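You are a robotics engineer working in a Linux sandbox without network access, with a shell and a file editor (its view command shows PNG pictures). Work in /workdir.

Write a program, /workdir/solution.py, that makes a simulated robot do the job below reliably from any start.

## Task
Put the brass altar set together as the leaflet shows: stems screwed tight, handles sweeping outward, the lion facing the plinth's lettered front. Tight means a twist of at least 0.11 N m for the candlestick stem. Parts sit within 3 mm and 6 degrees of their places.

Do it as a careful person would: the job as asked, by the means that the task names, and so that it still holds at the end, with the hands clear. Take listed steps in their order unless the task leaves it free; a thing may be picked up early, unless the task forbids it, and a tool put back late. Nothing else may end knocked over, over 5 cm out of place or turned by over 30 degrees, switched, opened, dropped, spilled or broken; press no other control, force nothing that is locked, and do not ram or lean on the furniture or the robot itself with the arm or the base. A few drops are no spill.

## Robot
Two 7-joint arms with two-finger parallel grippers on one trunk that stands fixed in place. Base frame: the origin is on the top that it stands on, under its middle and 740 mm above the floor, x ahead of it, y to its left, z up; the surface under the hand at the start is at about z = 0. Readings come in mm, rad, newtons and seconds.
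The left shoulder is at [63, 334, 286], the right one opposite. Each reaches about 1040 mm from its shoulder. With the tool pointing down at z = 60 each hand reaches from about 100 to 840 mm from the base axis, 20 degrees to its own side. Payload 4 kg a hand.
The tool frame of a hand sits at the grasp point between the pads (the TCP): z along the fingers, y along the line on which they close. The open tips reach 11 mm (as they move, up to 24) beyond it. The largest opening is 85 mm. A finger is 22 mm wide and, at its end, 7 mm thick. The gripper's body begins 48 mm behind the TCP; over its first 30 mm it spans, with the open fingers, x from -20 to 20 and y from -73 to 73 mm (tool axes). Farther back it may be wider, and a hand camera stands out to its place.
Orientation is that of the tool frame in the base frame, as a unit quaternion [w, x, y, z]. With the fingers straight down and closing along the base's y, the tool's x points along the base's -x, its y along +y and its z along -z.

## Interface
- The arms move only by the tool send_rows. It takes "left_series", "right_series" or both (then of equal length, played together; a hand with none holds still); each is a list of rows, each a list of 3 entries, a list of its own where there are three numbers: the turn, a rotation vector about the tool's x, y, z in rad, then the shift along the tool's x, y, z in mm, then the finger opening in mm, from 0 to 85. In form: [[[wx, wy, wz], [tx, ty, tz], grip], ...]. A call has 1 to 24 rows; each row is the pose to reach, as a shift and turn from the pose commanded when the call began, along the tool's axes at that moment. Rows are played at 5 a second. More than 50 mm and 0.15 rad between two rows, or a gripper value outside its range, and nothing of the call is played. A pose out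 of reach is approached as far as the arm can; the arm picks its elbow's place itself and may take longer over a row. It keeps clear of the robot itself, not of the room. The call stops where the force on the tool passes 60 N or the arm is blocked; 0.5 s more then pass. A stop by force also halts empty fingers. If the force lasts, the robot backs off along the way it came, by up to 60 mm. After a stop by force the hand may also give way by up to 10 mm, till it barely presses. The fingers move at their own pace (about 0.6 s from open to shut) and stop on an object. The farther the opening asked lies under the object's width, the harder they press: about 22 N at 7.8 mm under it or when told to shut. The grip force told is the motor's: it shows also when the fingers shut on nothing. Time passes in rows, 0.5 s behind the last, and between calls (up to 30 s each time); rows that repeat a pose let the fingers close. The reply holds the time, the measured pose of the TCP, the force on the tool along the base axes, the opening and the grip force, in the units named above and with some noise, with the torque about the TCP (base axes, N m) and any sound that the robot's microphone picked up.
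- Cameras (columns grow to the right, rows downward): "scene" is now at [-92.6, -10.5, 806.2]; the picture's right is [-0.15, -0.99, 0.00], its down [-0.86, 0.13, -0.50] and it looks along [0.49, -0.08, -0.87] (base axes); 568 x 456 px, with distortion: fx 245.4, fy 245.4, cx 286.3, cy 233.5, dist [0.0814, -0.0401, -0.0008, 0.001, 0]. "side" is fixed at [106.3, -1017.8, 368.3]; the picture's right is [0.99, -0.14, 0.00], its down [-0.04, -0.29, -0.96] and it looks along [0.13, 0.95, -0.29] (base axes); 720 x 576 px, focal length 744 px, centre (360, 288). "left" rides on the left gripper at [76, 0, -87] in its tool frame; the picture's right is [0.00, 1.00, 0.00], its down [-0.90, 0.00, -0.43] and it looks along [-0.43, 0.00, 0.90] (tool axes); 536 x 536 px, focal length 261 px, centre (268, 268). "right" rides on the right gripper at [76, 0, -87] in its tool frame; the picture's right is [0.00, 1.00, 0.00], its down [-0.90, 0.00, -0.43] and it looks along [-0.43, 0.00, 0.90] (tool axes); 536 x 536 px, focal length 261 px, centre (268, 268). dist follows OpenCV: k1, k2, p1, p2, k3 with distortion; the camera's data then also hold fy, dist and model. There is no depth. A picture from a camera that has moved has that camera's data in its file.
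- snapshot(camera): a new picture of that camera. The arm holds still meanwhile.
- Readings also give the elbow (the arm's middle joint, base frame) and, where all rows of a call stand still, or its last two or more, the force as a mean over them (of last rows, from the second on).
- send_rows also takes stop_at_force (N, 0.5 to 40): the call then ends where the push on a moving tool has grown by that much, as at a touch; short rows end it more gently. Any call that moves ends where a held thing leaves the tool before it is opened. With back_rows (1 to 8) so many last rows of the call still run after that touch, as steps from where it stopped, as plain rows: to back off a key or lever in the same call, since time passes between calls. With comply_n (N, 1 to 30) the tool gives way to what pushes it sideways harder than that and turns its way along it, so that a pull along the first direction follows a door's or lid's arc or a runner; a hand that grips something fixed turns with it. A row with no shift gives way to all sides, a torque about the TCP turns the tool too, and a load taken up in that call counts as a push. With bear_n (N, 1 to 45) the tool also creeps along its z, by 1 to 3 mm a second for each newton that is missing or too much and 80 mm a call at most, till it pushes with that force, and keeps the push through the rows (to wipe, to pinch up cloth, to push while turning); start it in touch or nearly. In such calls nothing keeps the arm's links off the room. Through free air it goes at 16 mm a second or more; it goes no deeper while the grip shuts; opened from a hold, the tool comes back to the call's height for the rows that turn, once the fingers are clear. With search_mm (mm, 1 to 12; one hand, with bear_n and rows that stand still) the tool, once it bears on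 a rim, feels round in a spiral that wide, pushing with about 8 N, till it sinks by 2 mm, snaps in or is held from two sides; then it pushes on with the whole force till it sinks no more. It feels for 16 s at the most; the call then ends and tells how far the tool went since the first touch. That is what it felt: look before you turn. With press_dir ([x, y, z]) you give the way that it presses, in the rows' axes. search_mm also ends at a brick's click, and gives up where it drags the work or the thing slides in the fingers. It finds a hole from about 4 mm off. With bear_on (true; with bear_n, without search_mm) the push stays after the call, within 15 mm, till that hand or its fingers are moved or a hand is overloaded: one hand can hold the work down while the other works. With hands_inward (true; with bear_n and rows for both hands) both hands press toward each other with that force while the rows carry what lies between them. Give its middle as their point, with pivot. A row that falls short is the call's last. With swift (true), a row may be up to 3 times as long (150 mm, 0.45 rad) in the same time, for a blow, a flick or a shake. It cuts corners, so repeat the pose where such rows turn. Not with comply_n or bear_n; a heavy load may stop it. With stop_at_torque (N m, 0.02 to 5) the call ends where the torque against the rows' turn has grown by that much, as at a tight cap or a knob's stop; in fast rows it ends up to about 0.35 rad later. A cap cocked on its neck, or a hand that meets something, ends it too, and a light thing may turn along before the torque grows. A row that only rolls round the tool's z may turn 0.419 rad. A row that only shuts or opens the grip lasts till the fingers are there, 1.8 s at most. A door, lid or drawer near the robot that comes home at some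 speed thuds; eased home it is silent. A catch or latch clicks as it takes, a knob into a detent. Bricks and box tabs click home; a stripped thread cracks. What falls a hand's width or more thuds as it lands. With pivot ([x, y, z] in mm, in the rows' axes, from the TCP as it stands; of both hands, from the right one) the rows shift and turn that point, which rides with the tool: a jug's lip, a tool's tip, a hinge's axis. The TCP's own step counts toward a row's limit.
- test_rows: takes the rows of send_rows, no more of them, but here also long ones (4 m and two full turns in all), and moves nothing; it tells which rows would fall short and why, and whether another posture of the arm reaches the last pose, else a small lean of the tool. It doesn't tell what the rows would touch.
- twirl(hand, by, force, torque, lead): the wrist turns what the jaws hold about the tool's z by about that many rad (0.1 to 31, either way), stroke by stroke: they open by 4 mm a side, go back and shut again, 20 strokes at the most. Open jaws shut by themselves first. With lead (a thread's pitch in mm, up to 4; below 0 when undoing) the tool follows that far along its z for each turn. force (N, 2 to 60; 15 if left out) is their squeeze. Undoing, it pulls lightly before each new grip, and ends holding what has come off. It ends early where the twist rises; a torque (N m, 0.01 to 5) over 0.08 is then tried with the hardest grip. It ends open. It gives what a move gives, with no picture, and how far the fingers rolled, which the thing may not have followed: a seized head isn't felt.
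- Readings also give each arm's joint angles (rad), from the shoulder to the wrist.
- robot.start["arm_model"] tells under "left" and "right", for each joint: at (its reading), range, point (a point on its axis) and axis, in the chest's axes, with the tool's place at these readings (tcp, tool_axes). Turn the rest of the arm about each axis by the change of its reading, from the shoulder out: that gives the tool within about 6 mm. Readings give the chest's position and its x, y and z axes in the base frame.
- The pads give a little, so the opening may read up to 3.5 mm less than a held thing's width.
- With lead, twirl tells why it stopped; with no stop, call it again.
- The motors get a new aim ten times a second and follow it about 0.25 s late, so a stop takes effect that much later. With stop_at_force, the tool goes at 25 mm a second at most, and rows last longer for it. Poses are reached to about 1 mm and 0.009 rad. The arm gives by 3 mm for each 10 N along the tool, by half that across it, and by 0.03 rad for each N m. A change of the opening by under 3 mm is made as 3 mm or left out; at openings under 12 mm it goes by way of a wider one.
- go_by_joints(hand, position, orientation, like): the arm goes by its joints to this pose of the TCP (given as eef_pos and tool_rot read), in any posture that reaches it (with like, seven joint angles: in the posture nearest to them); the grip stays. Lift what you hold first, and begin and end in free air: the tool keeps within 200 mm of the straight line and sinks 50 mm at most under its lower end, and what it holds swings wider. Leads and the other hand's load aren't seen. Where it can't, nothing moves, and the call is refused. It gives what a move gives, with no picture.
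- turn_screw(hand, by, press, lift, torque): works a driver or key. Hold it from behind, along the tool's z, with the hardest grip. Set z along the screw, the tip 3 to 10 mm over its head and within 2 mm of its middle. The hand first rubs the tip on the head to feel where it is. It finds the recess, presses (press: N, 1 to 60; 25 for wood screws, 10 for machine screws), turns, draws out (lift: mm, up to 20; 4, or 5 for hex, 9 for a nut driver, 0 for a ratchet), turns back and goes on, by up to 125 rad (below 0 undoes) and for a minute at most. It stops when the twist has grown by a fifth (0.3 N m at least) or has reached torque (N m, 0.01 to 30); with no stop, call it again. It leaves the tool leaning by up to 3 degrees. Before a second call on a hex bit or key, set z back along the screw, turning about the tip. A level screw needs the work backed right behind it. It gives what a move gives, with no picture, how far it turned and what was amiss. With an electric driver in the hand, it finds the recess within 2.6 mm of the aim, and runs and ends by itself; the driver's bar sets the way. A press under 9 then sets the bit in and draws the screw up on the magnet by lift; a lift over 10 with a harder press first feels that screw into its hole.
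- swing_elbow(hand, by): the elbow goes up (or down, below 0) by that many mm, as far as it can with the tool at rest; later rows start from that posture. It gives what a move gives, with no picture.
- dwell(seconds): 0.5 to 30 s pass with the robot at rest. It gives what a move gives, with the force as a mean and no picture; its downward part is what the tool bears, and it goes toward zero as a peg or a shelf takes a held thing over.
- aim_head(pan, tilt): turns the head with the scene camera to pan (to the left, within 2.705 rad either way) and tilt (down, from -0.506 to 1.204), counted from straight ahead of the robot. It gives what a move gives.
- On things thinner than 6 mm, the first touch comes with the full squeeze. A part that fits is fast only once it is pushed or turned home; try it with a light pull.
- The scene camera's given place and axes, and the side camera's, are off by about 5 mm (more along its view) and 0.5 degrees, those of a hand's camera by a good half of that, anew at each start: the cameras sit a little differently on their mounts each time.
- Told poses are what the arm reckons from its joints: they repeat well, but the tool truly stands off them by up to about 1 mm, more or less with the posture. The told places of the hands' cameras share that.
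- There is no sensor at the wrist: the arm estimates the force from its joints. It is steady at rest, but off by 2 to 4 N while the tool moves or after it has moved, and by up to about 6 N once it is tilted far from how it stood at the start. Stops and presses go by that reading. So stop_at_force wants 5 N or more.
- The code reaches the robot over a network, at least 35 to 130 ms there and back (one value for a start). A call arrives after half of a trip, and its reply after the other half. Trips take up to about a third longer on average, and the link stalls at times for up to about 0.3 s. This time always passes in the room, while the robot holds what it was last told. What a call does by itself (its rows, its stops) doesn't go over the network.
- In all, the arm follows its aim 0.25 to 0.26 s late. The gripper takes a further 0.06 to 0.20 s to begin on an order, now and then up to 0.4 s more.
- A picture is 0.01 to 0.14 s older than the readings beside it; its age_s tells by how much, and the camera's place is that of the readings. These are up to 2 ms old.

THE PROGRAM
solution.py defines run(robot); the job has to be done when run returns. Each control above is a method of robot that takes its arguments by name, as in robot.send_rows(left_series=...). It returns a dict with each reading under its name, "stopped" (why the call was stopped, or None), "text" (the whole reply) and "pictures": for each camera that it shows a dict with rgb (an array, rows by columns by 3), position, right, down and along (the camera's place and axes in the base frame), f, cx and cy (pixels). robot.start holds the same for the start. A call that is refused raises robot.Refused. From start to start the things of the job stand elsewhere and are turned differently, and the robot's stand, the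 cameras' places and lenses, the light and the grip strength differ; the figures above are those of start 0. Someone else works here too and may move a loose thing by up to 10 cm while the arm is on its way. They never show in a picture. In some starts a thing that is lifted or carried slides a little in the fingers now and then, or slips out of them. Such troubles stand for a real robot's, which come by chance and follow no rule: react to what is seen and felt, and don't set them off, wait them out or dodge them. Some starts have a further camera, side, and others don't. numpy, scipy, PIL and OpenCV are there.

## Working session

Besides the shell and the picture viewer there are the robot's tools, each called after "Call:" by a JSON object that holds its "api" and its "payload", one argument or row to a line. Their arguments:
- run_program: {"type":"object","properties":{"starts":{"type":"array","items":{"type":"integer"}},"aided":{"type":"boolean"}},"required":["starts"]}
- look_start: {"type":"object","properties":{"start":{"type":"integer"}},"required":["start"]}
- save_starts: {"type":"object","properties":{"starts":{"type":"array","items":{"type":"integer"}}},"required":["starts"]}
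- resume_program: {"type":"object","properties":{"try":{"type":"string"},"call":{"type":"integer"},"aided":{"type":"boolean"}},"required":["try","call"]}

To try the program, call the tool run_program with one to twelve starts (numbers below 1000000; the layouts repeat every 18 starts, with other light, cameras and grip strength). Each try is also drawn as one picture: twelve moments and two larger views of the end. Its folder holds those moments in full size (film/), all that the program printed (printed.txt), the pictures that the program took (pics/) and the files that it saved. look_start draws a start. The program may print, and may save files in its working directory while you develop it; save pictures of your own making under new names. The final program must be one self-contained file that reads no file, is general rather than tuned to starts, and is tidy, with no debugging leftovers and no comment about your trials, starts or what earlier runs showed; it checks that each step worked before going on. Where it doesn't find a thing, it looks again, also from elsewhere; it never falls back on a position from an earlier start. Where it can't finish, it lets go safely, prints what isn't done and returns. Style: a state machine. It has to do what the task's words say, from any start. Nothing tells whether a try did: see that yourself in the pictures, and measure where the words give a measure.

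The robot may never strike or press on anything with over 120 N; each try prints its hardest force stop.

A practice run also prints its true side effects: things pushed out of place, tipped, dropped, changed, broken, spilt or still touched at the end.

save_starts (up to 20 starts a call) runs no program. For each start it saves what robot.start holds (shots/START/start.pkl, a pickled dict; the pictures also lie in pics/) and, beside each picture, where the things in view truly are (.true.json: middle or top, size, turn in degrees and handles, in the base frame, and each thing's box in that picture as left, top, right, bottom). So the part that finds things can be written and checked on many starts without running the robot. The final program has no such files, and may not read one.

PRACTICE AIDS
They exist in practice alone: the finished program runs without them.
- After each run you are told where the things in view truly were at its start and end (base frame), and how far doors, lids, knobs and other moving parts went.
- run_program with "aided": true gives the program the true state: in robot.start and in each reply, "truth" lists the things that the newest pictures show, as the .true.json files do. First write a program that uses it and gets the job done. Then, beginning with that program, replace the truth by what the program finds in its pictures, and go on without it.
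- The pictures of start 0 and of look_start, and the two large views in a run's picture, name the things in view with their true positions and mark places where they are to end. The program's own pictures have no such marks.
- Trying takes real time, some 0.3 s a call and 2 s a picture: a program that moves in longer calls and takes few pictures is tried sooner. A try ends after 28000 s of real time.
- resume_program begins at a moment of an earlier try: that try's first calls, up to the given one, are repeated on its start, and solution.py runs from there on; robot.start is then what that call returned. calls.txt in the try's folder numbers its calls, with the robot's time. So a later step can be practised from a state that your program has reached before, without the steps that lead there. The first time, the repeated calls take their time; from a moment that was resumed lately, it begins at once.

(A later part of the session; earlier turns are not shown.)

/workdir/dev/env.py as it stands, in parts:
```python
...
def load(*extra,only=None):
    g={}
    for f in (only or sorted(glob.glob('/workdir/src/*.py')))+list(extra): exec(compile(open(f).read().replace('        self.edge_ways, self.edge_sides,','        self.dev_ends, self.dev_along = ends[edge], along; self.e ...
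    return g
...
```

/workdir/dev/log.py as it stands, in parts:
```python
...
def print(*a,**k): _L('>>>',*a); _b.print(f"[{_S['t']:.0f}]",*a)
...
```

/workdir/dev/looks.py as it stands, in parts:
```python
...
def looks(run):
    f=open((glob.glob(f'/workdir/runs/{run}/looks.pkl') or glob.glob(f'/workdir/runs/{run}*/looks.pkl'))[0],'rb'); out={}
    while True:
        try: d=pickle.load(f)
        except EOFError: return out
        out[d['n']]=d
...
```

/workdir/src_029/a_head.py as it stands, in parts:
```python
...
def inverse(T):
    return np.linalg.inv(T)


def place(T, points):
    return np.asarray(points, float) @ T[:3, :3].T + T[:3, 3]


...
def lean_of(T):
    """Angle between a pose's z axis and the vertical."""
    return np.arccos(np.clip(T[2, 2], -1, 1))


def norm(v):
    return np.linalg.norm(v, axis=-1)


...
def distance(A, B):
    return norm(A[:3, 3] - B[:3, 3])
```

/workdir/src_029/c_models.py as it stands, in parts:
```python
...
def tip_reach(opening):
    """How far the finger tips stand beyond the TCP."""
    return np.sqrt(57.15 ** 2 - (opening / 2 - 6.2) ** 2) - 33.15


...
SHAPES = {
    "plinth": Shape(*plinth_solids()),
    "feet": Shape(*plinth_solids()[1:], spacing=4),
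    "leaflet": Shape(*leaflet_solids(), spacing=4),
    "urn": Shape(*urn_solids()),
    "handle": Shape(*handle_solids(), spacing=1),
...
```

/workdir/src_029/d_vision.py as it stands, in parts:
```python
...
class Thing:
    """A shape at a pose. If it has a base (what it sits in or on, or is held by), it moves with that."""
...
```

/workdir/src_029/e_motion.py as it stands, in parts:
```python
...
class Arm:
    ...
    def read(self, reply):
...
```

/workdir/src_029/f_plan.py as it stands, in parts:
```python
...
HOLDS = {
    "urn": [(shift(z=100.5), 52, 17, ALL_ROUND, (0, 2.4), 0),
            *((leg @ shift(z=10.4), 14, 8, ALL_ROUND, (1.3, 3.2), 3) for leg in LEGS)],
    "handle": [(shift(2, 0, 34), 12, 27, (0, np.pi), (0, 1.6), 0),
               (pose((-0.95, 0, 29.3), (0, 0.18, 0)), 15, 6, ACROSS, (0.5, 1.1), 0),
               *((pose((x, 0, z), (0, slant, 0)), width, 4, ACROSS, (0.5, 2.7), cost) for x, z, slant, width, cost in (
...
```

```bash
cd /workdir; cat src/d_vision.py | sed -n 1,330p
```

```text
# ---------------------------------------------------------------- pictures and edge fitting

class Thing:
    """A shape at a pose. If it has a base (what it sits in or on, or is held by), it moves with that."""

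    def __init__(self, kind, T, base=None, shape=None):
        self.kind, self.shape = kind, shape or SHAPES[kind]
        self.put(T, base)

    def put(self, T, base=None):
        self.base, self.T = base, T

    @property
    def T(self):
        return self.local if self.base is None else self.base.T @ self.local

    @T.setter
    def T(self, T):
        self.local = T if self.base is None else inverse(self.base.T) @ T

    @property
    def bases(self):
        return [] if self.base is None else [self.base, *self.base.bases]

    @property
    def middle(self):
        return place(self.T, self.shape.middle)

    @property
    def bottom(self):
        return place(self.T, self.shape.points)[:, 2].min()

    @property
    def level(self):
        """Whether it stands on the table, upright or on its head."""
        return abs(self.T[2, 2]) > 0.997 and abs(self.bottom) < 4


def besides(things, thing):
    return [other for other in things if other is not thing]


def brass_parts(things):
    """Those of the things that are of brass; of the plinth, its feet."""
    return [Thing("feet", thing.T) if thing.kind == "plinth" else thing
            for thing in things if thing.kind not in ("leaflet", "stand")]


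def camera_pose(picture):
    axes = np.array([picture["right"], picture["down"], picture["along"]], float).T
    return pose(picture["position"], Rotation.from_matrix(axes).as_matrix())


class View:
    """One picture, with the pose of its camera (x right, y down, z along the view)."""

    def __init__(self, picture, mount=None, screens=()):
        rgb = np.ascontiguousarray(picture["rgb"][..., :3])
        self.f, self.centre = picture["f"], np.array([picture["cx"], picture["cy"]]) - 0.5
        if picture.get("dist") is not None:
            K = np.array([[self.f, 0, self.centre[0]], [0, picture.get("fy", self.f), self.centre[1]], [0, 0, 1]])
            rgb = cv2.undistort(rgb, K, np.array(picture["dist"], float), None, K * [1, self.f / K[1, 1], 1] ** np.eye(3))
        self.told = camera_pose(picture)
        self.mount = np.eye(4) if mount is None else mount
        self.screens = list(screens)
        self.size = np.array(rgb.shape[1::-1])
        self.colour = rgb.astype(np.float32) / self.white(rgb)
        red, green, blue = cv2.split(cv2.GaussianBlur(self.colour, (0, 0), 0.7))
        self.yellow = (green - blue) / (red + green + blue + 0.06)
        self.redness = (red - green) / (red + green + blue + 0.06)
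        self.screened = self.silhouette(self.screens)
        self.yellowish = (self.yellow > 0.075) & (self.redness < 0.09 + 0.9 * self.yellow) & ~self.screened

    @staticmethod
    def white(rgb):
        """The colour of the table's top: the usual one among the bright and nearly grey pixels."""
        pixels = rgb[::4, ::4].reshape(-1, 3).astype(np.float32)
        grey = pixels[np.ptp(pixels, axis=1) < 0.22 * pixels.max(1) + 1]
        if len(grey) < 50:
            return np.float32([170, 170, 170])
        level = grey.sum(1)
        return np.maximum(np.median(grey[level >= 0.75 * np.percentile(level, 97)], axis=0), 40)

    @property
    def T(self):
        return self.told @ self.mount

    def project(self, points):
        """Pixels and depths of points."""
        local = place(inverse(self.T), points)
        return self.f * local[..., :2] / np.maximum(local[..., 2:], 1.0) + self.centre, local[..., 2]

    def inside(self, pixels, border=0):
        return ((pixels >= border) & (pixels <= self.size - 1 - border)).all(-1)

    def ground(self, pixels, height):
        """Where the rays through pixels meet a level plane."""
        local = (np.asarray(pixels, float) - self.centre) / self.f
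        rays = np.concatenate([local, np.ones_like(local[..., :1])], -1) @ self.T[:3, :3].T
        return self.T[:3, 3] + rays * (height - self.T[2, 3]) / np.minimum(rays[..., 2:], -1e-3)

    def silhouette(self, things, corner=(0, 0), size=None):
        """Mask of things in the picture, or in a window of it."""
        mask = np.zeros(tuple(self.size if size is None else size)[::-1], np.uint8)
        for thing in things:
            slabs = thing.shape.slabs
            pixels, depth = self.project(place(thing.T, np.vstack(slabs)))
            pixels = np.clip((pixels - corner) * 8, -8e4, 8e4).round().astype(np.int32)
            start = 0
            for slab in slabs:
                span = slice(start, start + len(slab))
                start += len(slab)
                if depth[span].max() > 10:
                    cv2.fillConvexPoly(mask, cv2.convexHull(pixels[span]), 1, cv2.LINE_8, 3)
        return mask.astype(bool)

    def brass(self, things):
        """Mask of what is yellow enough for brass; over the wooden stand, if it is among the things, more is asked."""
        wood = grown(self.silhouette(thing for thing in things if thing.kind == "stand"), 3)
        return self.yellowish & (~wood | (self.yellow > 0.12))

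    def hidden(self, points, things):
        """Which points lie behind any of the things."""
        eye = self.T[:3, 3]
        rays = points - eye
        lengths = norm(rays)
        hidden = np.zeros(len(points), bool)
        for thing in things:
            to_middle = thing.middle - eye
            near = np.flatnonzero(~hidden & (norm(np.cross(rays, to_middle)) < thing.shape.radius * lengths))
            if not len(near):
                continue
            back = inverse(thing.T)
            corners = thing.shape.corners - place(back, eye)
            offsets = (thing.shape.normals * corners[:, 0]).sum(1)
            corners, normals, offsets = corners[offsets < 0], thing.shape.normals[offsets < 0], offsets[offsets < 0]
            ways = (unit(rays[near]) @ thing.T[:3, :3]).astype(np.float32)
            within = np.ones((len(near), len(corners)), bool)
            for i in range(3):
                within &= ways @ np.cross(corners[:, i], corners[:, i - 1]).T.astype(np.float32) >= 0
            ray, face = np.nonzero(within)
            reach = offsets[face] / np.minimum((ways[ray] * normals[face]).sum(1), -1e-9)
            hidden[near[ray[reach < lengths[near[ray]] - 1.0]]] = True
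        return hidden

    def edges(self, thing, others=(), gap=2.5):
        """Indices of a thing's edge points that show in this picture, about gap pixels apart."""
        shape = thing.shape
        eye = place(inverse(thing.T), self.T[:3, 3])
        front = ((eye - shape.corners[:, 0]) * shape.normals).sum(1) > 0
        facing = front[shape.edge_sides].sum(1)
        index = np.flatnonzero((facing == 1) | ((facing == 2) & shape.edge_sharp))
        points = place(thing.T, shape.edge_points[index])
        pixels, depth = self.project(points)
        across = norm(np.cross(unit(shape.edge_points[index] - eye), shape.edge_ways[index]))
        keep = np.flatnonzero(self.inside(pixels, 4) & (depth > 25) & (across > 0.25))
        keep = keep[np.unique(np.round(pixels[keep] / gap) @ [1, 4096], return_index=True)[1]]
        return index[keep[~self.hidden(points[keep], [thing, *others, *self.screens])]]

    def match(self, thing, index, reach, masks=None):
        """Look across each edge point for an edge in the picture, up to reach pixels away.

        With masks (of the thing, and of other brass), only the outline counts, and only where yellow ends.
        Gives the points, how far off the edges lie (pixels), how that changes as a point moves, a weight,
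        and the edges' normals in the picture.
        """
        points = place(thing.T, thing.shape.edge_points[index])
        pixels, depth = self.project(points)
        ways = unit(self.project(points + 0.1 * thing.shape.edge_ways[index] @ thing.T[:3, :3].T)[0] - pixels)
        normals = ways[:, ::-1] * [1, -1]
        steps = np.arange(-reach - 1.5, reach + 1.6, 0.5)

        def across(image, offsets):
            grids = [(pixels + side * ways)[:, None] + offsets[:, None] * normals[:, None] for side in (-1, 0, 1)]
            return sum(cv2.remap(image, grid.astype(np.float32), None, cv2.INTER_CUBIC,
                                 borderMode=cv2.BORDER_REPLICATE) for grid in grids) / 3

        if masks is None:
            profile = across(self.colour, steps)
            slope, faint = norm(profile[:, 2:] - profile[:, :-2]), 0.05
        else:
            own, other = (across(mask, np.array([-2.0, 2.0])) > 0.5 for mask in masks)
            outward = (own[:, 0].astype(int) - own[:, 1]) * ~(other & ~own).any(1)
            profile = across(self.yellow, steps) * outward[:, None]
            slope, faint = np.maximum(profile[:, :-2] - profile[:, 2:], 0), 0.015
        slope = (slope[:, :-2] + 2 * slope[:, 1:-1] + slope[:, 2:]) / 4
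        before, here, after, steps = slope[:, :-2], slope[:, 1:-1], slope[:, 2:], steps[3:-3]
        merit = ((here >= before) & (here > after)) * here / (here + 1.6 * faint) * np.exp(-(steps / reach) ** 2)
        rows, best = np.arange(len(index)), merit.argmax(1)
        before, here, after = before[rows, best], here[rows, best], after[rows, best]
        misses = steps[best] + 0.25 * (before - after) / np.minimum(before - 2 * here + after, -1e-6)
        weights = np.where(merit[rows, best] > 0, here ** 2 / (here ** 2 + faint ** 2), 0)
        towards = (normals * (pixels - self.centre)).sum(1, keepdims=True)
        slopes = np.hstack([normals * self.f, -towards]) / depth[:, None] @ self.T[:3, :3].T
        return points, np.where(weights > 0, misses, reach), slopes, weights, normals

    def contrast(self, thing, others=()):
        """How much more brass a thing's silhouette is than the band around it, and how much of it is in view."""
        centre, depth = self.project(thing.middle)
        reach = 1.5 * thing.shape.radius * self.f / max(depth, 30) + 6
        corner, end = np.clip([centre - reach, centre + reach], 0, self.size).astype(int)
        if (end - corner).min() < 4:
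            return 0.0, 0.0
        window = np.s_[corner[1]:end[1], corner[0]:end[0]]
        mask = self.silhouette([thing], corner, end - corner)
        seen = ~self.screened[window] & ~grown(self.silhouette(brass_parts(others), corner, end - corner), 1)
        inner, band = ~grown(~mask, 1) & seen, grown(mask, 4) & ~grown(mask, 1) & seen
        if min(inner.sum(), band.sum()) < 12:
            return 0.0, 0.0
        brass = self.brass(others)[window]
        return brass[inner].mean() - brass[band].mean(), np.sqrt(inner.sum()) * seen[mask].mean()


def grown(mask, pixels):
    disc = cv2.getStructuringElement(cv2.MORPH_ELLIPSE, (2 * pixels + 1,) * 2)
    return cv2.dilate(mask.astype(np.uint8), disc).astype(bool)


# How far a thing is expected to turn about three axes and to shift along them, and the reaches of a fit's rounds.
FIXED = (1e-4,) * 6
ON_TABLE = (1e-4, 1e-4, 0.5, 20, 20, 0.4)
TUMBLED = (0.06, 0.06, 0.5, 20, 20, 2)
LEANING = (0.25, 0.25, 0.5, 20, 20, 12)
IN_PLACE = (0.004, 0.004, 0.006, 0.3, 0.3, 0.2)
NUDGED = (1e-4, 1e-4, 0.01, 1.5, 1.5, 0.4)
TURNED = (0.004, 0.004, 0.1, 0.3, 0.3, 0.2)
ASKEW = (0.06, 0.06, 0.06, 2, 2, 2)
COCKED = (0.15, 0.15, 0.1, 4, 4, 3)
ANYWAY = (0.4, 0.4, 0.4, 6, 6, 6)
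IN_FINGERS = (0.01, 0.015, 0.02, 0.25, 0.3, 0.35)
SHAKEN = (0.025, 0.05, 0.025, 0.6, 0.35, 1.5)
COARSE, MEDIUM, FINE = (12, 8, 5, 3, 2, 1.5, 1.5), (5, 3, 2, 1.5, 1.5), (3, 2, 1.5, 1.5)


def fit(thing, views, freedom=ON_TABLE, reaches=FINE, others=(), axes=np.eye(3), mount=None):
    """Move a thing until its edges lie on the pictures' edges; gives the share of its edges that then match.

    The others hide parts of it, and those that ride on it count with it. With mount, the correction to the pose
    of the views' camera is adjusted too, in place. Edges of all directions weigh alike in the share.
    """
    stiffness = np.diag(np.array([*freedom, 0.008, 0.008, 0.008, 4, 4, 4][:6 if mount is None else 12]) ** -2.0)
    if thing.kind in ROUND:
        stiffness[:3, :3] += 1e4 * np.outer(thing.T[:3, 2] @ axes, thing.T[:3, 2] @ axes)
    moved = np.zeros(len(stiffness))
    everything = [thing, *besides(others, thing)]
    group = [other for other in everything if other is thing or thing in other.bases]
    for count, reach in enumerate(reaches):
        if count == 0 or reaches[count - 1] >= 3:
            shown = [(view, member, view.edges(member, besides(everything, member))) for view in views for member in group]
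            shown = [entry for entry in shown if len(entry[2]) >= 8]
            if not shown:
                return 0.0
        centre, matches = thing.middle, []
        for view, member, index in shown:
            masks = None
            if reach > 3 and member.kind != "plinth":
                masks = [view.silhouette(things).astype(np.float32)
                         for things in ([member], brass_parts(besides(everything, member)))]
            points, miss, slopes, weight, normal = view.match(member, index, reach, masks)
            row = [np.cross(points - centre, slopes) @ axes, slopes @ axes]
            if mount is not None:
                camera = view.T
                row += [-np.cross(points - camera[:3, 3], slopes) @ camera[:3, :3], -slopes @ camera[:3, :3]]
            matches.append((np.hstack(row), miss, weight, normal))
        rows, misses, weights, normals = map(np.concatenate, zip(*matches))
        step = np.zeros(len(moved))
        for scale in (0.7, 0.4, 0.25):
            trust = weights / (1 + ((misses - rows @ step) / (scale * reach)) ** 2) ** 2 / max(1, reach / 2) ** 2
            weighted = rows.T * trust
            step = np.linalg.solve(weighted @ rows + stiffness, weighted @ misses - stiffness @ moved)
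        moved += step
        thing.T = pose(centre + axes @ step[3:6], axes @ step[:3]) @ pose(-centre) @ thing.T
        if mount is not None:
            mount[:] = mount @ pose(step[9:], step[6:9])
    hits = (np.abs(misses - rows @ step) < 0.8) * np.minimum(1, 2 * weights)
    return np.sqrt(max(0.0, np.linalg.det(normals.T * hits @ normals)) / np.linalg.det(normals.T @ normals + np.eye(2)))


def nearest_views(thing, views, count=5):
    views = [view for view in views if view.inside(view.project(thing.middle)[0], 6)]
    return sorted(views, key=lambda view: norm(view.T[:3, 3] - thing.middle))[:count]


def contrast(thing, views, others):
    """How much more brass than its surroundings a thing is in the pictures; high if they can't tell."""
    contrasts = [view.contrast(thing, besides(others, thing)) for view in nearest_views(thing, views)]
    values, weights = np.transpose([*contrasts, (0.7, 2.0)])
    return max(0.0, np.average(values, weights=weights))


def evidence(thing, views, others=(), freedom=None):
    """Fit a guess and tell how well the pictures bear it out, from 0 to 1. Unusual poses count a little less."""
    freedom = freedom or (ON_TABLE if thing.level else TUMBLED)
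    share = fit(thing, nearest_views(thing, views), freedom, COARSE, others)
    oddness = (ON_TABLE, TUMBLED, LEANING).index(freedom) + (thing.T[2, 2] < -0.9) + max(0.0, -thing.bottom - 4)
    return np.sqrt(share) * contrast(thing, views, others) - 0.04 * oddness


def propped(score, thing, views, others):
    """A fitted guess's score and the guess, or better ones if it is taken to lean on something."""
    loose = Thing(thing.kind, thing.T)
    freedom = LEANING if len(nearest_views(thing, views)) > 1 else TUMBLED
    return max((score + 0.03, thing), (evidence(loose, views, others, freedom), loose), key=lambda entry: entry[0])


# ---------------------------------------------------------------- finding things

def resting(kind, T):
    """A pose turned as T, in which a part touches the table and has its middle over the origin."""
    shape, T = SHAPES[kind], pose(turn=T[:3, :3])
    return pose(-place(T, shape.middle) * [1, 1, 0] - place(T, shape.points)[:, 2].min() * UP) @ T


def rests(kind, tilts, bearings=(0,)):
    """Poses on the table of a part that is tipped over by the tilts toward the bearings (degrees)."""
    return [resting(kind, spin(y=tilt) @ spin(z=-bearing)) for tilt in np.radians(tilts) for bearing in np.radians(bearings)]


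LAID_OUT = {kind: rests(kind, (0, 91) if kind == "stem" else (0,))
            for kind in ("urn", "lid", "stem", "pan", "socket", "rack", "stand")}
FALLEN = {
    "urn": rests("urn", (90, 70, 114), (90, 270, 50, 130, 230, 310)) + rests("urn", (140,), (40, 140, 220, 320))
    + rests("urn", (180,)),
    "handle": rests("handle", (90,), (90, 270)) + rests("handle", (72,)) + rests("handle", (100,), (180,)),
    "lid": rests("lid", (108,), range(0, 360, 45)),
    "stem": rests("stem", (91,)),
    "pan": rests("pan", (180,)),
    "socket": rests("socket", (86, 180)),
}
```

```bash
cd /workdir; sed -n '/^def detect_load/,/^def /p' src/d_vision.py; grep mounts runs/029_start58/log.txt | cut -c1-200; python3 -m dev.looks 029_start58 33 34 35 36 -p 25; sed -n '/#47 /,/#58 /p' runs/029_start58/log.txt | grep -v "stop:" | cut -c1-150
```

```text
def detect_load(part, contact, view, others):
    """Fit a held part to its hand's picture; the pads may have squared it, or it may have slid down or swung in them.

    The farther it is to have moved, the plainer that must show. Tells how well the picture bears it out.
    """
    def attempt(T, freedom, reaches):
        guess = Thing(part.kind, T)
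        score = fit(guess, [view], freedom, reaches, others, part.base.T[:3, :3])
        score *= min(1.0, 0.3 + contrast(guess, [view], others))
        moved = norm(place(guess.T, corners) - place(start, corners)).max()
        return score - (T is not start) * min(0.22, 0.06 + 0.012 * moved), score, guess.T

    def best(attempts, count=1):
        return sorted(attempts, key=lambda entry: -entry[0])[:count]

    start, corners = part.T, [part.shape.low, part.shape.high]
    pivot = pose(place(start, contact), part.base.T[:3, :3])
    slid = [lifted(start, -drop) for drop in range(2, 42, 2)]
    swung = [pivot @ spin(y=angle) @ inverse(pivot) @ start for angle in np.arange(-1.2, 1.21, 0.06)]
    squared = [pivot @ spin(x, 0, z) @ inverse(pivot) @ start for x, z in itertools.product((-0.09, 0, 0.09), repeat=2)]
    attempts = [attempt(start, IN_FINGERS, FINE)]
    for poses in (squared, slid, swung):
        if best(attempts)[0][1] < 0.72:
            likely = best((attempt(T, IN_FINGERS, (3,)) for T in poses), 4)
            attempts += [attempt(T, SHAKEN, MEDIUM) for *_, T in likely]
    _, score, part.T = best(attempts)[0]
    return score


def detect_leaflets(view):
   mounts [(array([ 1.1,  3. , -2.7]), array([-0.09, -0.26,  0.01])), (array([1.1, 0.4, 4.9]), array([-0.09, -0.02, -0.12]))] leaflets [array([580., 340.]), array([ 555., -430.])]  | true[-0.2 -0.8 -1
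   #47 load 0.81 w 12.0 moved [-0.01 -0.05 -0.01] [-0.1  0.  -0. ] | true[-1.9 -1.9  0.6] yaw -94.0 (-96) tilt 3 (0)
   #48 load 0.79 w 12.0 moved [-0.01 -0.03  0.01] [-0.  0. -0.] | true[-1.6 -1.6  0.6] yaw -95.0 (-96) tilt 3 (0)
   #49 load 0.80 w 12.0 moved [-0.01  0.    0.03] [ 0.  0. -0.] | true[-1.  -1.3  0.4] yaw -94.0 (-96) tilt 3 (0)
   #50 load 0.82 w 12.0 moved [-0.01 -0.04  0.01] [-0.  0. -0.] | true[-1.2 -1.2  0.5] yaw -94.0 (-96) tilt 3 (0)
   #51 load 0.85 w 12.0 moved [-0.01  0.03 -0.  ] [ 0. -0. -0.] | true[-1.4 -2.   0.7] yaw -95.0 (-96) tilt 3 (0)
   SEARCH time: 332.6
left_eef_pos: [344.9, -107.5, 133.6]
left_tool_rot: [-0.105, -0.672, 0.729, -0.071]
left_force: [-0.9, 2.6, 0.4]
left_mean force: [-1.76, 0.76, 6.47]
left_torque: [-0.36, -0.27, 0.05]
left_gripper_width: 12.0
left_grip_force: 30.2
left_joint angles: [0.738, 0.599, -0.201, 1.686, -0.136, 0.716, 0.853]
left_elbow: [237.9, 175.0, 634.0]
right_eef_pos: [129.9, -699.6, 400.0]
right_tool_rot
   #52 load 0.79 w 12.0 moved [-0.03 -0.03  0.01] [-0.   0.1  0.1] | true[-1.6 -1.6  0.8] yaw -95.0 (-96) tilt 2 (0)
   off home [ 1.17 -1.08 -1.25] [ 0.2 -0.4 -0.4] F [-0.9  2.6  0.4] -> release
== release t=333 call=177 cpu=44
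== check t=336 call=179 cpu=44
   #54 locate urn 0.64 moved [-0.17  0.35  0.85] [-0.  -0.1 -0.2] | true[ 0.1 -1.5 -1.5] yaw -96.0 (-96) tilt 0 (0)
   #54 seated handle True home share 0.82 contrast 0.94
   holds handle True [ 0.17 -0.33 -0.04] [0.1 0.  0. ]  | true[ 0.  -1.6 -1.3] yaw -95.0 (-96) tilt 0 (0)
== choose t=341 call=183 cpu=44
== approach t=341 call=183 cpu=47 lid right lean 0.00 cost 0.0 pt 52 at [ 294. -512.   32.] tilt 0 -> urn
   #55 locate lid 0.88 moved [-0.01 -0.02 -0.06] [ 0.  -0.  -0.1] | true[ 2.1 -0.7  0.3] yaw 37.0 (37) tilt 0 (0)
== choose t=362 call=192 cpu=47
== approach t=362 call=192 cpu=47 lid right lean 0.00 cost 0.0 pt 52 at [ 294. -511.   32.] tilt 0 -> urn
   #56 locate lid 0.88 moved [-0.01  0.01 -0.04] [-0. -0.  0.] | true[ 1.3 -1.6  0.3] yaw 37.0 (37) tilt 0 (0)
   #57 locate lid 0.83 moved [-0.12  0.16  0.21] [-0.   0.   0.1] | true[ 1.4 -1.7  0. ] yaw 37.0 (37) tilt 0 (0)
   #58 locate lid 0.77 moved [0.06 0.03 0.2 ] [-0.   0.  -0.2] | true[ 1.3 -1.8 -0.2] yaw 37.0 (37) tilt 0 (0)
```

View /workdir/v/a.png

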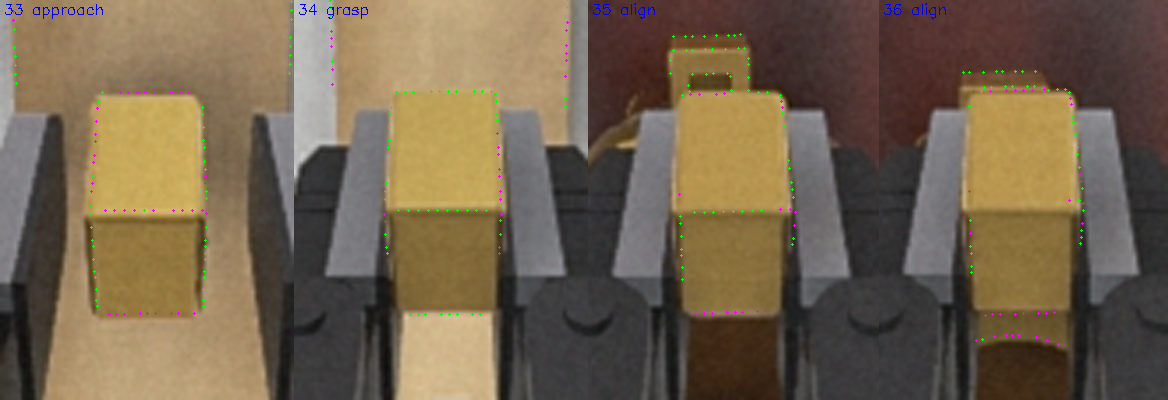

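```bash
cd /workdir; cat dev/t_loads.py; ls -d runs/*/looks.pkl | sed 's/_start.*//' | uniq -c | tr '\n' ' '; grep -n "handle" runs/029_start65/printed.txt | cut -c1-120 | head -30
```

```text
from dev.looks import *
# gather all load looks with truth into one small file
out=[]
for f in sorted(sum((glob.glob(f'runs/{r}_start*/looks.pkl') for r in sys.argv[1:]),[])):
    run=f.split('/')[1]; L=looks(run)
    for n,d in L.items():
        if d['load'] is None: continue
        k=d['part'][0]; T=d['tool']@d['load']; m=place(T,SHAPES[k].middle)
        c=[t for t in d['truth'] if NAMES.get(t['name'])==k]
        t=min(c,key=lambda t:norm(m-t['centre'])) if c else None
        out.append((run,n,d,t))
pickle.dump(out,open('v/loads_%s.pkl'%sys.argv[1],'wb')); print(len(out))
      1 runs/013       2 runs/014       3 runs/015       3 runs/016       6 runs/017      12 runs/018      10 runs/025       8 runs/028      12 runs/029 1:[224] (handle slid 36)
2:[247] the handle is in its seat, but not home
3:[270] (handle slid 2)
4:[276] (handle slid 19)
5:[276] align: the handle has slipped
6:[276] (handle at [347. 151. 124.] bottom 88, grasped at t=269)
7:[280] (handle slid 13)
8:[290] (handle slid 2)
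9:[355] (handle slid 7)
10:[355] align: the handle has slipped
11:[355] (handle at [338. 262. 144.] bottom 108, grasped at t=343)
12:[359] (handle slid 30)
13:[370] (handle slid 16)
15:[488] (handle at [362. 397.  67.] bottom 44, grasped at t=482)
16:[562] (handle slid 2)
23:[1683] the handle seems to be out of place
24:[1774] (handle slid 2)
```

```bash
cd /workdir; sed -n '/#22 /,/#52 /p' runs/029_start65/log.txt | cut -c1-150 | sed 's/the force on the tool changed.*/force/' ; python3 -m dev.looks 029_start65 26 27 28 29 34 35 36 37 -p 40 -b 380
```

```text
   #22 locate plinth 0.78 moved [0.25 0.31 0.37] [ 0. -0. -0.] | true[ 0.8 -0.7  1.6] yaw -85.0 (-85) tilt 0 (0)
   #22 seated urn True home share 0.81 contrast 0.97
   holds urn True [ 0.04  0.03 -0.15] [ 0.1 -0.1  0.1]  | true[0.8 0.3 1.3] yaw -85.0 (-85) tilt 0 (0)
== choose t=197 call=79 cpu=34
== approach t=197 call=79 cpu=36 handle left lean 0.00 cost 0.3 pt 34 at [189.  -1.  44.] tilt 0 -> urn
   #23 locate handle 0.50 moved [-0.54  0.99  0.71] [-0.  -0.   0.1] | true[ 0.4 -1.2  0.5] yaw -127.0 (-127) tilt 0 (0)
   #24 locate handle 0.71 moved [ 0.13  0.06 -0.42] [-0.   0.  -0.1] | true[ 0.3 -1.3  0.9] yaw -127.0 (-127) tilt 0 (0)
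   #25 locate handle 0.75 moved [-0.13  0.08 -0.16] [-0.   0.1  0. ] | true[ 0.4 -1.4  1.1] yaw -127.0 (-127) tilt 0 (0)
== grasp t=220 call=91 cpu=36
   #26 load 0.34 w 12.2 moved [  0.18   0.19 -35.89] [ 0.4 -0.7 -0.3] | true[-4.9 -8.4 13.1] yaw -127.0 (-127) tilt 17 (1)
== carry t=224 call=94 cpu=37
== align t=231 call=97 cpu=37
   #27 load 0.56 w 11.9 moved [-0.01 -0.01 -0.01] [0.  0.  0.1] | true[ 1.8 -9.8 13.3] yaw -85.0 (-85) tilt 16 (0)
   #27 locate urn 0.64 moved [-0.37  0.39  0.69] [ 0. -0.  0.] | true[ 1.2 -0.1  0.4] yaw -85.0 (-85) tilt 0 (0)
   #28 load 0.56 w 11.9 moved [-0.02 -0.03 -0.  ] [-0. -0.  0.] | true[ 2.  -9.7 13.8] yaw -85.0 (-85) tilt 16 (0)
   #28 locate urn 0.64 moved [-0.24 -0.16 -0.01] [0. 0. 0.] | true[1.4 0.1 0.4] yaw -85.0 (-85) tilt 0 (0)
== insert t=234 call=101 cpu=38
   off home [ 0.12 -0.64  0.53] [ 0.1 -0.1 -0.1] F [ 0.3 -1.7  1. ] -> release
== release t=239 call=103 cpu=38
== check t=242 call=105 cpu=38
   #30 locate urn 0.78 moved [ 0.63  0.3  -0.22] [-0.1 -0.1 -0.1] | true[ 0.8 -0.3  0.7] yaw -85.0 (-85) tilt 0 (0)
   #30 seated handle False home share 0.30 contrast 0.34
   holds handle False [ -2.15 -11.53  -2.2 ] [4.  2.8 2.9]  | true[2.  3.6 5.6] yaw -85.0 (-83) tilt 17 (5)
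>>> the handle is in its seat, but not home
== choose t=247 call=109 cpu=42
== approach t=247 call=109 cpu=43 handle left lean 0.08 cost 0.3 pt 34 at [346. 138. 113.] tilt 5 -> urn
   #31 locate handle 0.64 moved [-0.4   1.95  0.61] [ 3.   1.5 -2.4] | true[3.8 3.7 5.6] yaw -85.0 (-80) tilt 17 (9)
   #32 locate handle 0.55 moved [ 0.14 -0.17  1.25] [ 0.2 -0.6  0.1] | true[3.9 4.  4.3] yaw -85.0 (-80) tilt 17 (9)
   #33 locate handle 0.45 moved [-1.45 -2.05  0.82] [-1.   1.1  1.9] | true[4.6 5.5 3.4] yaw -85.0 (-78) tilt 17 (9)
== grasp t=267 call=120 cpu=43
   #34 load 0.55 w 11.9 moved [ 0.08 -2.17 -0.46] [-3.6 -0.4  0.4] | true[0.  3.3 6.1] yaw -80.0 (-77) tilt 16 (7)
== carry t=270 call=123 cpu=43
== align t=273 call=125 cpu=43
   #35 load 0.48 w 11.9 moved [-0.16  0.02 -0.02] [0.1 0.1 0.1] | true[0.3 4.4 6.2] yaw -87.0 (-86) tilt 11 (0)
   #35 locate urn 0.84 moved [-0.31 -0.69 -0.42] [0.1 0.1 0.2] | true[ 1.1 -0.5  1.1] yaw -86.0 (-85) tilt 0 (0)
   #36 load 0.74 w 11.9 moved [-1.02 17.24  6.66] [31.1  1.6 -0.3] | true[ 0.7 -1.5  6.6] yaw -87.0 (-86) tilt 11 (31)
>>> align: the handle has slipped
== recover t=276 call=129 cpu=45
== put_back t=278 call=130 cpu=45
   #37 load 0.64 w 11.9 moved [  0.87 -13.05   3.14] [-22.5  -1.6  -0.3] | true[-0.1  7.2 17.3] yaw -87.0 (-86) tilt 11 (22)
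== carry t=280 call=132 cpu=45
== set_down t=290 call=135 cpu=46
   #38 load 0.20 w 11.9 moved [ 0.52  1.07 -1.17] [ 2.2 -1.2  0.3] | true[14.1 23.4 24.5] yaw 57.0 (60) tilt 66 (52)
   stop: stopped in row 9 (left hand): force
== release t=297 call=139 cpu=47
== examine t=302 call=141 cpu=47
== identify t=315 call=150 cpu=47
   views [39, 40, 41] found [('lid', [115.0, -160.0, 32.0], 0), ('stem', [359.0, -196.0, 11.0], 91), ('pan', [193.0, 150.0, 5.0], 0), ('stem', [338.0,
== choose t=315 call=150 cpu=48
== approach t=315 call=150 cpu=48 handle left lean 0.00 cost 0.3 pt 34 at [150. -52.  44.] tilt 0 -> urn
   #42 locate handle 0.89 moved [1.04 0.32 0.66] [ 0.  -0.   0.2] | true[-0.9 -0.6  0.4] yaw -126.0 (-126) tilt 0 (0)
   #43 locate handle 0.88 moved [-0.05  0.19 -0.48] [ 0.  -0.   0.1] | true[-0.9 -0.8  0.8] yaw -126.0 (-126) tilt 0 (0)
   #44 locate handle 0.88 moved [-0.03 -0.08 -0.41] [0.  0.  0.1] | true[-0.9 -0.7  1.2] yaw -126.0 (-126) tilt 0 (0)
== grasp t=341 call=162 cpu=49
   #45 load 0.77 w 11.9 moved [ 0.22  0.55 -0.04] [ 1.9  0.6 -1.1] | true[-0.2 -0.7  1.5] yaw -127.0 (-128) tilt 0 (2)
== carry t=345 call=165 cpu=49
== align t=354 call=168 cpu=50
   #46 load 0.89 w 11.9 moved [-0.64  6.89  0.81] [11.6  0.8 -0.3] | true[ 1.5 -2.2 -2.6] yaw 96.0 (94) tilt 2 (12)
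>>> align: the handle has slipped
== recover t=355 call=170 cpu=50
== put_back t=358 call=171 cpu=50
   #47 load 0.51 w 11.9 moved [  2.44 -26.13  14.97] [-54.8  -5.    0.2] | true[-0.3  8.5 15.8] yaw 96.0 (94) tilt 2 (55)
== carry t=359 call=173 cpu=51
== set_down t=370 call=176 cpu=52
   #48 load 0.55 w 11.9 moved [-11.19  11.04   2.93] [19.2 19.1 -0.3] | true[ 2.5 -2.6 26.2] yaw 136.0 (134) tilt 2 (27)
== release t=379 call=180 cpu=53
== examine t=382 call=182 cpu=53
== identify t=396 call=191 cpu=53
   views [49, 50, 51] found [('lid', [115.0, -160.0, 32.0], 0), ('stem', [359.0, -196.0, 11.0], 91), ('pan', [193.0, 150.0, 5.0], 0), ('stem', [338.0,
== choose t=396 call=191 cpu=55
== approach t=396 call=191 cpu=55 handle right lean 0.50 cost 0.8 pt 34 at [264. -33.  10.] tilt 73 -> urn
   #52 locate handle 0.84 moved [-0.19  0.22  0.17] [0.1 0.1 0. ] | true[-0.3 -0.9 -0.2] yaw 137.0 (137) tilt 72 (73)
```

View /workdir/v/a.png

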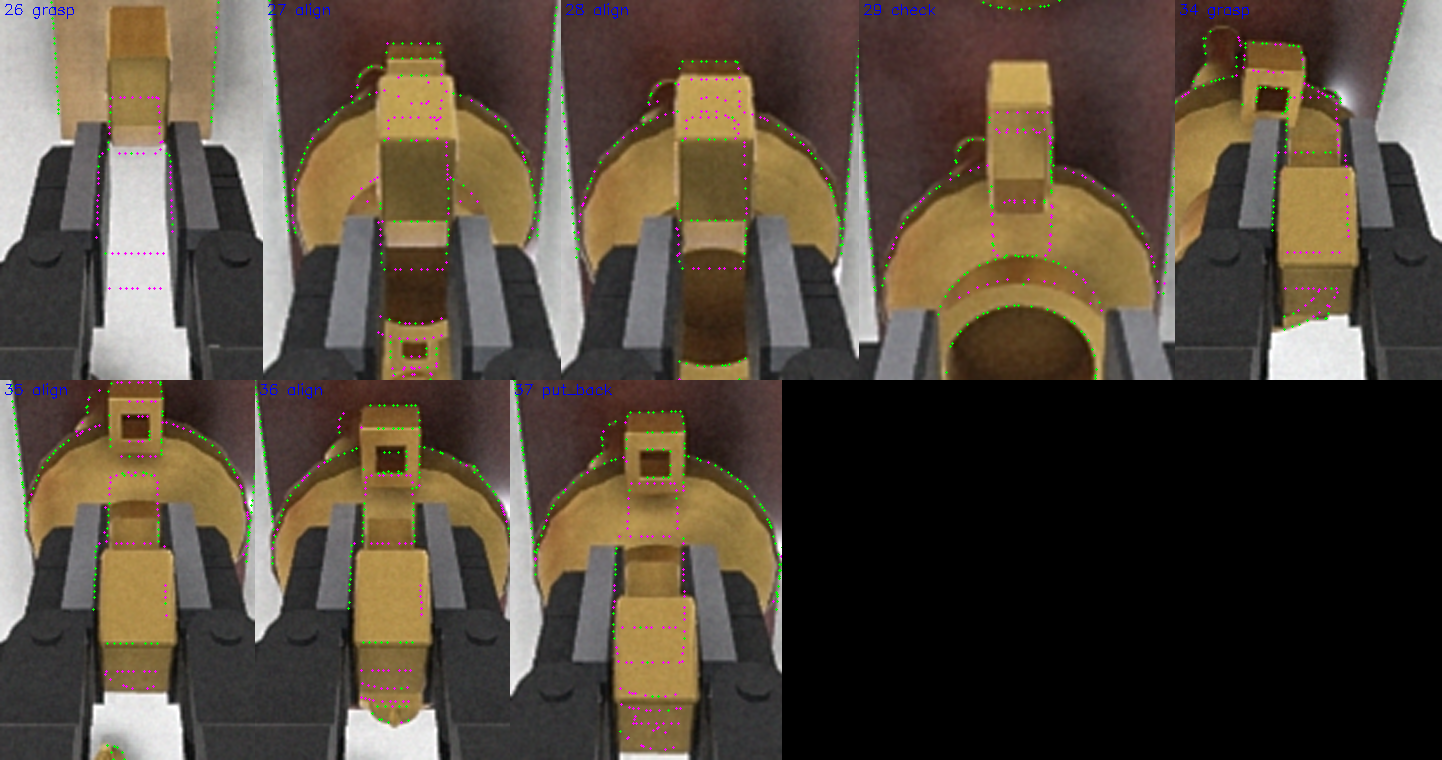

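```bash
cd /workdir; cat dev/env.py | head -30; ls v | head -30; cat > dev/t_held.py <<'EOF'
from dev.looks import *
# usage: gather | KIND : replays the in-hand pictures of every grasp through detect_load and compares with the truth
if sys.argv[1]=='gather':
    out=[]
    for f in sorted(sum((glob.glob(f'runs/{r}_start*/looks.pkl') for r in sys.argv[2:]),[])):
        run=f.split('/')[1]; L=looks(run); seq=None
        for n,d in sorted(L.items()):
            if d['load'] is None: seq=None; continue
            if d['state']=='grasp': seq=[]; out.append((run,seq))
            if seq is not None and len(seq)<7: seq.append(d)
    for k in SHAPES:
        s=[(r,q) for r,q in out if q[0]['part'][0]==k]
        if s: pickle.dump(s,open(f'v/held_{k}.pkl','wb')); print(k,len(s),sum(len(q) for _,q in s))
EOF
python3 -m dev.t_held gather 016 018 025 028 029
```

```text
import glob,pickle,json,os,sys
def load(*extra,only=None):
    g={}
    for f in (only or sorted(glob.glob('/workdir/src/*.py')))+list(extra): exec(compile(open(f).read().replace('        self.edge_ways, self.edge_sides,','        self.dev_ends, self.dev_along = ends[edge], along; self.edge_ways, self.edge_sides,'),f,'exec'),g)
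    return g
def overlay(g,view,things,s=4,pad=12,others=(),reach=1.5,box=None):
    np=g['np'];cv2=g['cv2']
    pts=np.vstack([view.project(g['place'](t.T,t.shape.points))[0] for t in things])
    lo=np.clip(pts.min(0)-pad,0,view.size-8).astype(int); hi=np.clip(pts.max(0)+pad,lo+8,view.size).astype(int)
    if box: s=min(s,box/max(hi-lo))
    im=np.clip(view.colour[lo[1]:hi[1],lo[0]:hi[0],::-1]*215,0,255).astype('u1')
    im=cv2.resize(im,None,fx=s,fy=s,interpolation=cv2.INTER_CUBIC)
    for t in things:
        idx=view.edges(t,[o for o in list(others)+list(things) if o is not t],gap=1.5)
        if len(idx)==0: continue
        P,m,_,w,_=view.match(t,idx,reach)
        for u,mm,ww in zip(view.project(P)[0],m,w):
            c=(0,255,0) if abs(mm)<0.8 and ww>0.3 else (255,0,255)
            cv2.circle(im,tuple(((u-lo+0.5)*s-0.5).round().astype(int)),1 if s>2.5 else 0,c,-1)
    return im
def tile(ims,out,width=1600):
    import numpy as np,cv2
    rows=[[]];w=0
    for i in ims:
        if w+i.shape[1]>width and rows[-1]: rows.append([]);w=0
        rows[-1].append(i);w+=i.shape[1]
    R=[]
    for r in rows:
        H=max(i.shape[0] for i in r); a=np.hstack([cv2.copyMakeBorder(i,0,H-i.shape[0],0,0,0) for i in r]); R.append(a)
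    W=max(a.shape[1] for a in R)
a.png
a.txt
a1.png
a2.png
a3.png
b.png
b.txt
c.png
leaf.png
loads_018.pkl
loads_025.pkl
s.png
scenes0.png
scenes1.png
scenes2.png
urn 66 220
handle 203 579
lid 36 96
stem 110 272
pan 63 175
socket 69 182
```

```bash
cd /workdir; cat >> dev/t_held.py <<'EOF'
else:
    import os
    if os.environ.get('HOOK'): exec(open(os.environ['HOOK']).read(),g)
    kind=sys.argv[1]; S=pickle.load(open(f'v/held_{kind}.pkl','rb')); part_i=int(os.environ.get('PART',0)); parts=int(os.environ.get('PARTS',1))
    class Hand: bases=()
    rows=[]
    for run,seq in S[part_i::parts]:
        hand=Hand(); hand.T=seq[0]['tool']; part=Thing(kind,seq[0]['tool']@seq[0]['load'],hand)
        first=part.local.copy(); tip=place(inverse(first),[0,0,tip_reach(seq[0]['width'])])
        axis=first[2,:3]
        contact=min((h[0][:3,3] for h in HOLDS[kind]),key=lambda p:norm((place(first,p)-[0,0,14])*[1,3,0.5]))
        if 'square' in g: g['square'](part,contact)
        for d in seq:
            if d['width']<3: break
            v,th,_=mk(d); hand.T=d['tool']; before=part.T
            sc=g['detect_load'](part,contact,v,th)
            c=[t for t in d['truth'] if NAMES.get(t['name'])==kind]
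            if not c: continue
            t=min(c,key=lambda t:norm(part.middle-t['centre']))
            still=Thing(kind,d['tool']@first)
            rows.append(dict(run=run,n=d['n'],state=d['state'],score=sc,flat=abs(first[1,1])>0.9,e=np.array(t['centre'])-part.middle,dt=np.degrees(lean_of(part.T))-t['tilt'],
               e0=np.array(t['centre'])-still.middle,dt0=np.degrees(lean_of(still.T))-t['tilt'],moved=np.degrees(lean_of(inverse(still.T)@part.T)),shift=distance(still.T,part.T)))
    pickle.dump(rows,open(f'/tmp/held_{part_i}.pkl','wb'))
EOF
cat > dev/held_report.py <<'EOF'
import pickle,glob,sys,numpy as np
np.set_printoptions(suppress=True,precision=1)
R=sum((pickle.load(open(f,'rb')) for f in glob.glob('/tmp/held_*.pkl')),[]); n=np.linalg.norm
for flat in (True,False):
  for still in (True,False):
    S=[r for r in R if r['flat']==flat and (n(r['e0'])<3.6 and abs(r['dt0'])<3)==still]
    if not S: continue
    bad=[r for r in S if n(r['e'])>4.2 or abs(r['dt'])>(2 if still else 4)]
    print('flat',flat,'truly still',still,len(S),'bad',len(bad),'in',len({(r['run'],r['n']//8) for r in bad}),'rms tilt %.2f'%np.sqrt(np.mean([min(r['dt']**2,25) for r in S])),'score pct',np.percentile([r['score'] for r in S],[1,5,25,50]).round(2).tolist())
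    if '-v' in sys.argv:
        last=None
        for r in bad:
            if last and last['run']==r['run'] and r['n']-last['n']<3 and n(r['e'])-n(last['e'])<2: last=r; continue
            last=r; print('   ',r['run'],r['n'],r['state'],'sc %.2f'%r['score'],'err',r['e'],'%.0f'%r['dt'],'| true move',r['e0'],'%.0f'%r['dt0'],'| est %.0f mm %.0f deg'%(r['shift'],r['moved']))
EOF
cat > dev/held.sh <<'EOF'
rm -f /tmp/held_*.pkl; export OMP_NUM_THREADS=1 OPENBLAS_NUM_THREADS=1
PART=0 PARTS=2 python3 -m dev.t_held $1 & PART=1 PARTS=2 python3 -m dev.t_held $1; wait; python3 dev/held_report.py $2
EOF
time bash dev/held.sh handle -v
```

```text
flat True truly still True 348 bad 19 in 14 rms tilt 1.00 score pct [0.64, 0.69, 0.75, 0.8]
    018_start24 42 align sc 0.64 err [-1.5 -0.4  0.7] -3 | true move [-1.7 -0.1  1. ] -3 | est 0 mm 1 deg
    018_start34 32 align sc 0.78 err [ 0.9  0.  -0.7] -2 | true move [-0.4 -0.2 -1.2] -0 | est 2 mm 2 deg
    025_start45 57 grasp sc 0.80 err [-0.3  0.1  1.8] -2 | true move [-0.4  0.1  1.8] -2 | est 0 mm 0 deg
    028_start46 34 align sc 0.80 err [-0.8 -0.6  0.7] 3 | true move [ 0.1 -0.3  0.4] 1 | est 2 mm 2 deg
    029_start65 46 align sc 0.88 err [ 1.4 -1.4 -3.6] 10 | true move [ 0.9 -0.6 -1.1] 0 | est 6 mm 11 deg
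    029_start65 48 set_down sc 0.89 err [ 0.6 -0.7 14.3] 12 | true move [-0.4 -0.3 -0.6] -0 | est 17 mm 13 deg
    016_start9 26 grasp sc 0.75 err [-0.3 -0.3  2.2] 3 | true move [0.  0.  1.9] 0 | est 1 mm 2 deg
    025_start40 52 grasp sc 0.73 err [ 2.2 -1.7  2.5] -3 | true move [ 2.2 -1.5 -0.3] -3 | est 3 mm 1 deg
    025_start41 34 align sc 0.78 err [-1.3 -0.4 -0.8] 3 | true move [-0.1 -0.1 -0.5] 1 | est 2 mm 3 deg
    025_start43 97 align sc 0.74 err [-0.1 -1.6 -0.6] 4 | true move [-0.5  0.3 -1. ] -1 | est 4 mm 5 deg
    025_start44 39 insert sc 0.69 err [-0.2 -2.2 -0.1] -2 | true move [-0.3 -1.9 -1.9] -3 | est 2 mm 1 deg
    029_start58 160 insert sc 0.85 err [-0.3 -0.9 -2.4] -3 | true move [-0.5 -0.7 -3.2] -1 | est 1 mm 2 deg
    029_start65 71 align sc 0.70 err [ 0.4  1.2 -1.5] -3 | true move [ 0.6  1.2 -1.4] -2 | est 0 mm 1 deg
flat True truly still False 42 bad 24 in 10 rms tilt 3.35 score pct [0.39, 0.48, 0.62, 0.7]
    025_start40 27 put_back sc 0.47 err [-2.2 -5.7  7.2] 0 | true move [ -2.   -5.4 -25.9] -0 | est 33 mm 1 deg
    025_start40 44 put_back sc 0.73 err [ 0.5 -2.5 10.3] 1 | true move [  0.5  -2.1 -26.7] -1 | est 37 mm 2 deg
    025_start45 41 grasp sc 0.62 err [-0.9 -0.5  5. ] 2 | true move [-1.  -0.1  4.8] 1 | est 0 mm 1 deg
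    029_start65 26 grasp sc 0.34 err [-4.9 -8.4 13.1] -16 | true move [ -5.1  -8.4 -22.9] -17 | est 36 mm 1 deg
    018_start25 35 align sc 0.71 err [  2.2 -13.3 -35.6] 49 | true move [  2.  -19.2 -26.4] -17 | est 37 mm 66 deg
    025_start38 73 align sc 0.68 err [-0.9  3.2 -3.3] -2 | true move [-0.9  3.1 -3.3] -1 | est 0 mm 1 deg
    025_start43 27 put_back sc 0.85 err [-0.1 -0.5  4.4] 2 | true move [ -0.2  -0.5 -25.4] 1 | est 30 mm 2 deg
    025_start45 65 grasp sc 0.66 err [-1.9  3.8  1.9] 1 | true move [-2.   4.3  0.5] -4 | est 1 mm 5 deg
    029_start65 34 grasp sc 0.55 err [0.  3.3 6.1] -9 | true move [-0.   2.6  6.2] -7 | est 2 mm 4 deg
flat False truly still True 169 bad 41 in 26 rms tilt 1.63 score pct [0.61, 0.68, 0.75, 0.78]
    018_start24 83 grasp sc 0.76 err [-0.   0.   0.7] -2 | true move [-0.4 -0.1  0.7] -2 | est 1 mm 0 deg
    018_start24 121 grasp sc 0.70 err [ 0.4 -0.   0.7] 2 | true move [ 0.3 -0.1  0.8] 3 | est 0 mm 1 deg
    018_start24 153 grasp sc 0.74 err [0.3 0.3 1. ] 2 | true move [0.2 0.4 1.1] 3 | est 0 mm 0 deg
    018_start24 169 grasp sc 0.78 err [0.1 0.7 0.6] 2 | true move [0.1 0.8 0.6] 2 | est 1 mm 2 deg
    018_start24 185 grasp sc 0.68 err [-0.   0.2  1.3] 2 | true move [-0.2  0.2  1.4] 3 | est 0 mm 0 deg
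    018_start26 222 grasp sc 0.80 err [ 1.  -0.3 -2.2] -2 | true move [ 0.7 -0.3 -2.1] -2 | est 0 mm 0 deg
    018_start26 239 set_down sc 0.79 err [ 0.7 -0.1 -2.5] 2 | true move [ 0.8 -0.  -2. ] 2 | est 1 mm 1 deg
    018_start26 254 grasp sc 0.76 err [ 0.4 -0.  -3.8] 3 | true move [ 0.6  0.1 -3.3] 2 | est 0 mm 1 deg
    018_start34 54 grasp sc 0.78 err [ 0.2  0.7 -2.1] 2 | true move [ 0.1  0.8 -2. ] 2 | est 0 mm 0 deg
    018_start34 107 grasp sc 0.82 err [ 0.1  0.1 -2.9] 2 | true move [ 0.2  0.3 -2.7] 2 | est 0 mm 0 deg
    025_start39 77 align sc 0.76 err [3.9 1.3 1.6] 2 | true move [3.4 0.4 0.9] 2 | est 2 mm 5 deg
    029_start54 118 grasp sc 0.83 err [-0.2 -1.2 -0.3] -2 | true move [-0.5 -1.7 -0.3] -2 | est 1 mm 1 deg
    029_start58 181 align sc 0.80 err [-1.1 -1.  -0.7] -3 | true move [-1.  -1.  -0.8] -2 | est 1 mm 2 deg
    029_start63 76 align sc 0.73 err [-1.4  0.3  1.9] -2 | true move [-2.5  1.5 -0.5] 0 | est 3 mm 2 deg
    029_start63 183 grasp sc 0.85 err [1.2 1.6 1.1] -3 | true move [2.  1.8 1.2] -1 | est 1 mm 2 deg
    018_start24 129 grasp sc 0.72 err [0.3 0.9 0.7] 2 | true move [0.2 0.8 0.7] 3 | est 1 mm 2 deg
    018_start24 177 grasp sc 0.77 err [0.1 0.3 0.8] 2 | true move [-0.1  0.4  0.9] 2 | est 0 mm 1 deg
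    018_start26 246 grasp sc 0.79 err [ 1.6 -0.5 -2.2] 2 | true move [ 1.5 -0.6 -2.3] 2 | est 0 mm 1 deg
    018_start26 262 grasp sc 0.81 err [ 0.6  0.5 -2.4] 2 | true move [ 0.5  0.5 -2.5] 2 | est 0 mm 0 deg
    018_start34 84 set_down sc 0.84 err [ 0.5  0.1 -2.2] 2 | true move [ 0.7  0.3 -1.9] 2 | est 0 mm 0 deg
    018_start34 167 set_down sc 0.82 err [ 1.  -0.6 -0.8] -2 | true move [ 0.5 -0.7 -0.3] -2 | est 1 mm 0 deg
    018_start34 182 grasp sc 0.82 err [ 0.3  0.1 -1.7] -2 | true move [ 0.2 -0.1 -1.7] -2 | est 0 mm 1 deg
    025_start44 54 align sc 0.77 err [-0.9  1.3  0.4] -3 | true move [-1.   0.9  0.3] -2 | est 0 mm 1 deg
    029_start63 210 grasp sc 0.62 err [ 1.4  0.5 -0.5] -2 | true move [ 1.2  1.  -1.6] -1 | est 2 mm 3 deg
flat False truly still False 20 bad 7 in 4 rms tilt 2.91 score pct [0.4, 0.47, 0.65, 0.72]
    018_start26 207 grasp sc 0.38 err [  0.4   5.7 -18. ] -8 | true move [  1.5   5.6 -17.5] -6 | est 2 mm 5 deg
    025_start36 77 grasp sc 0.74 err [-2.   1.8  6.1] -8 | true move [-2.3  1.6  6.1] -8 | est 0 mm 0 deg
    029_start65 193 align sc 0.74 err [ 3.7 -2.5  0.4] -5 | true move [ 3.5 -2.7  0.4] -4 | est 0 mm 1 deg
real	0m57.846s
user	1m46.426s
sys	0m1.215s
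```

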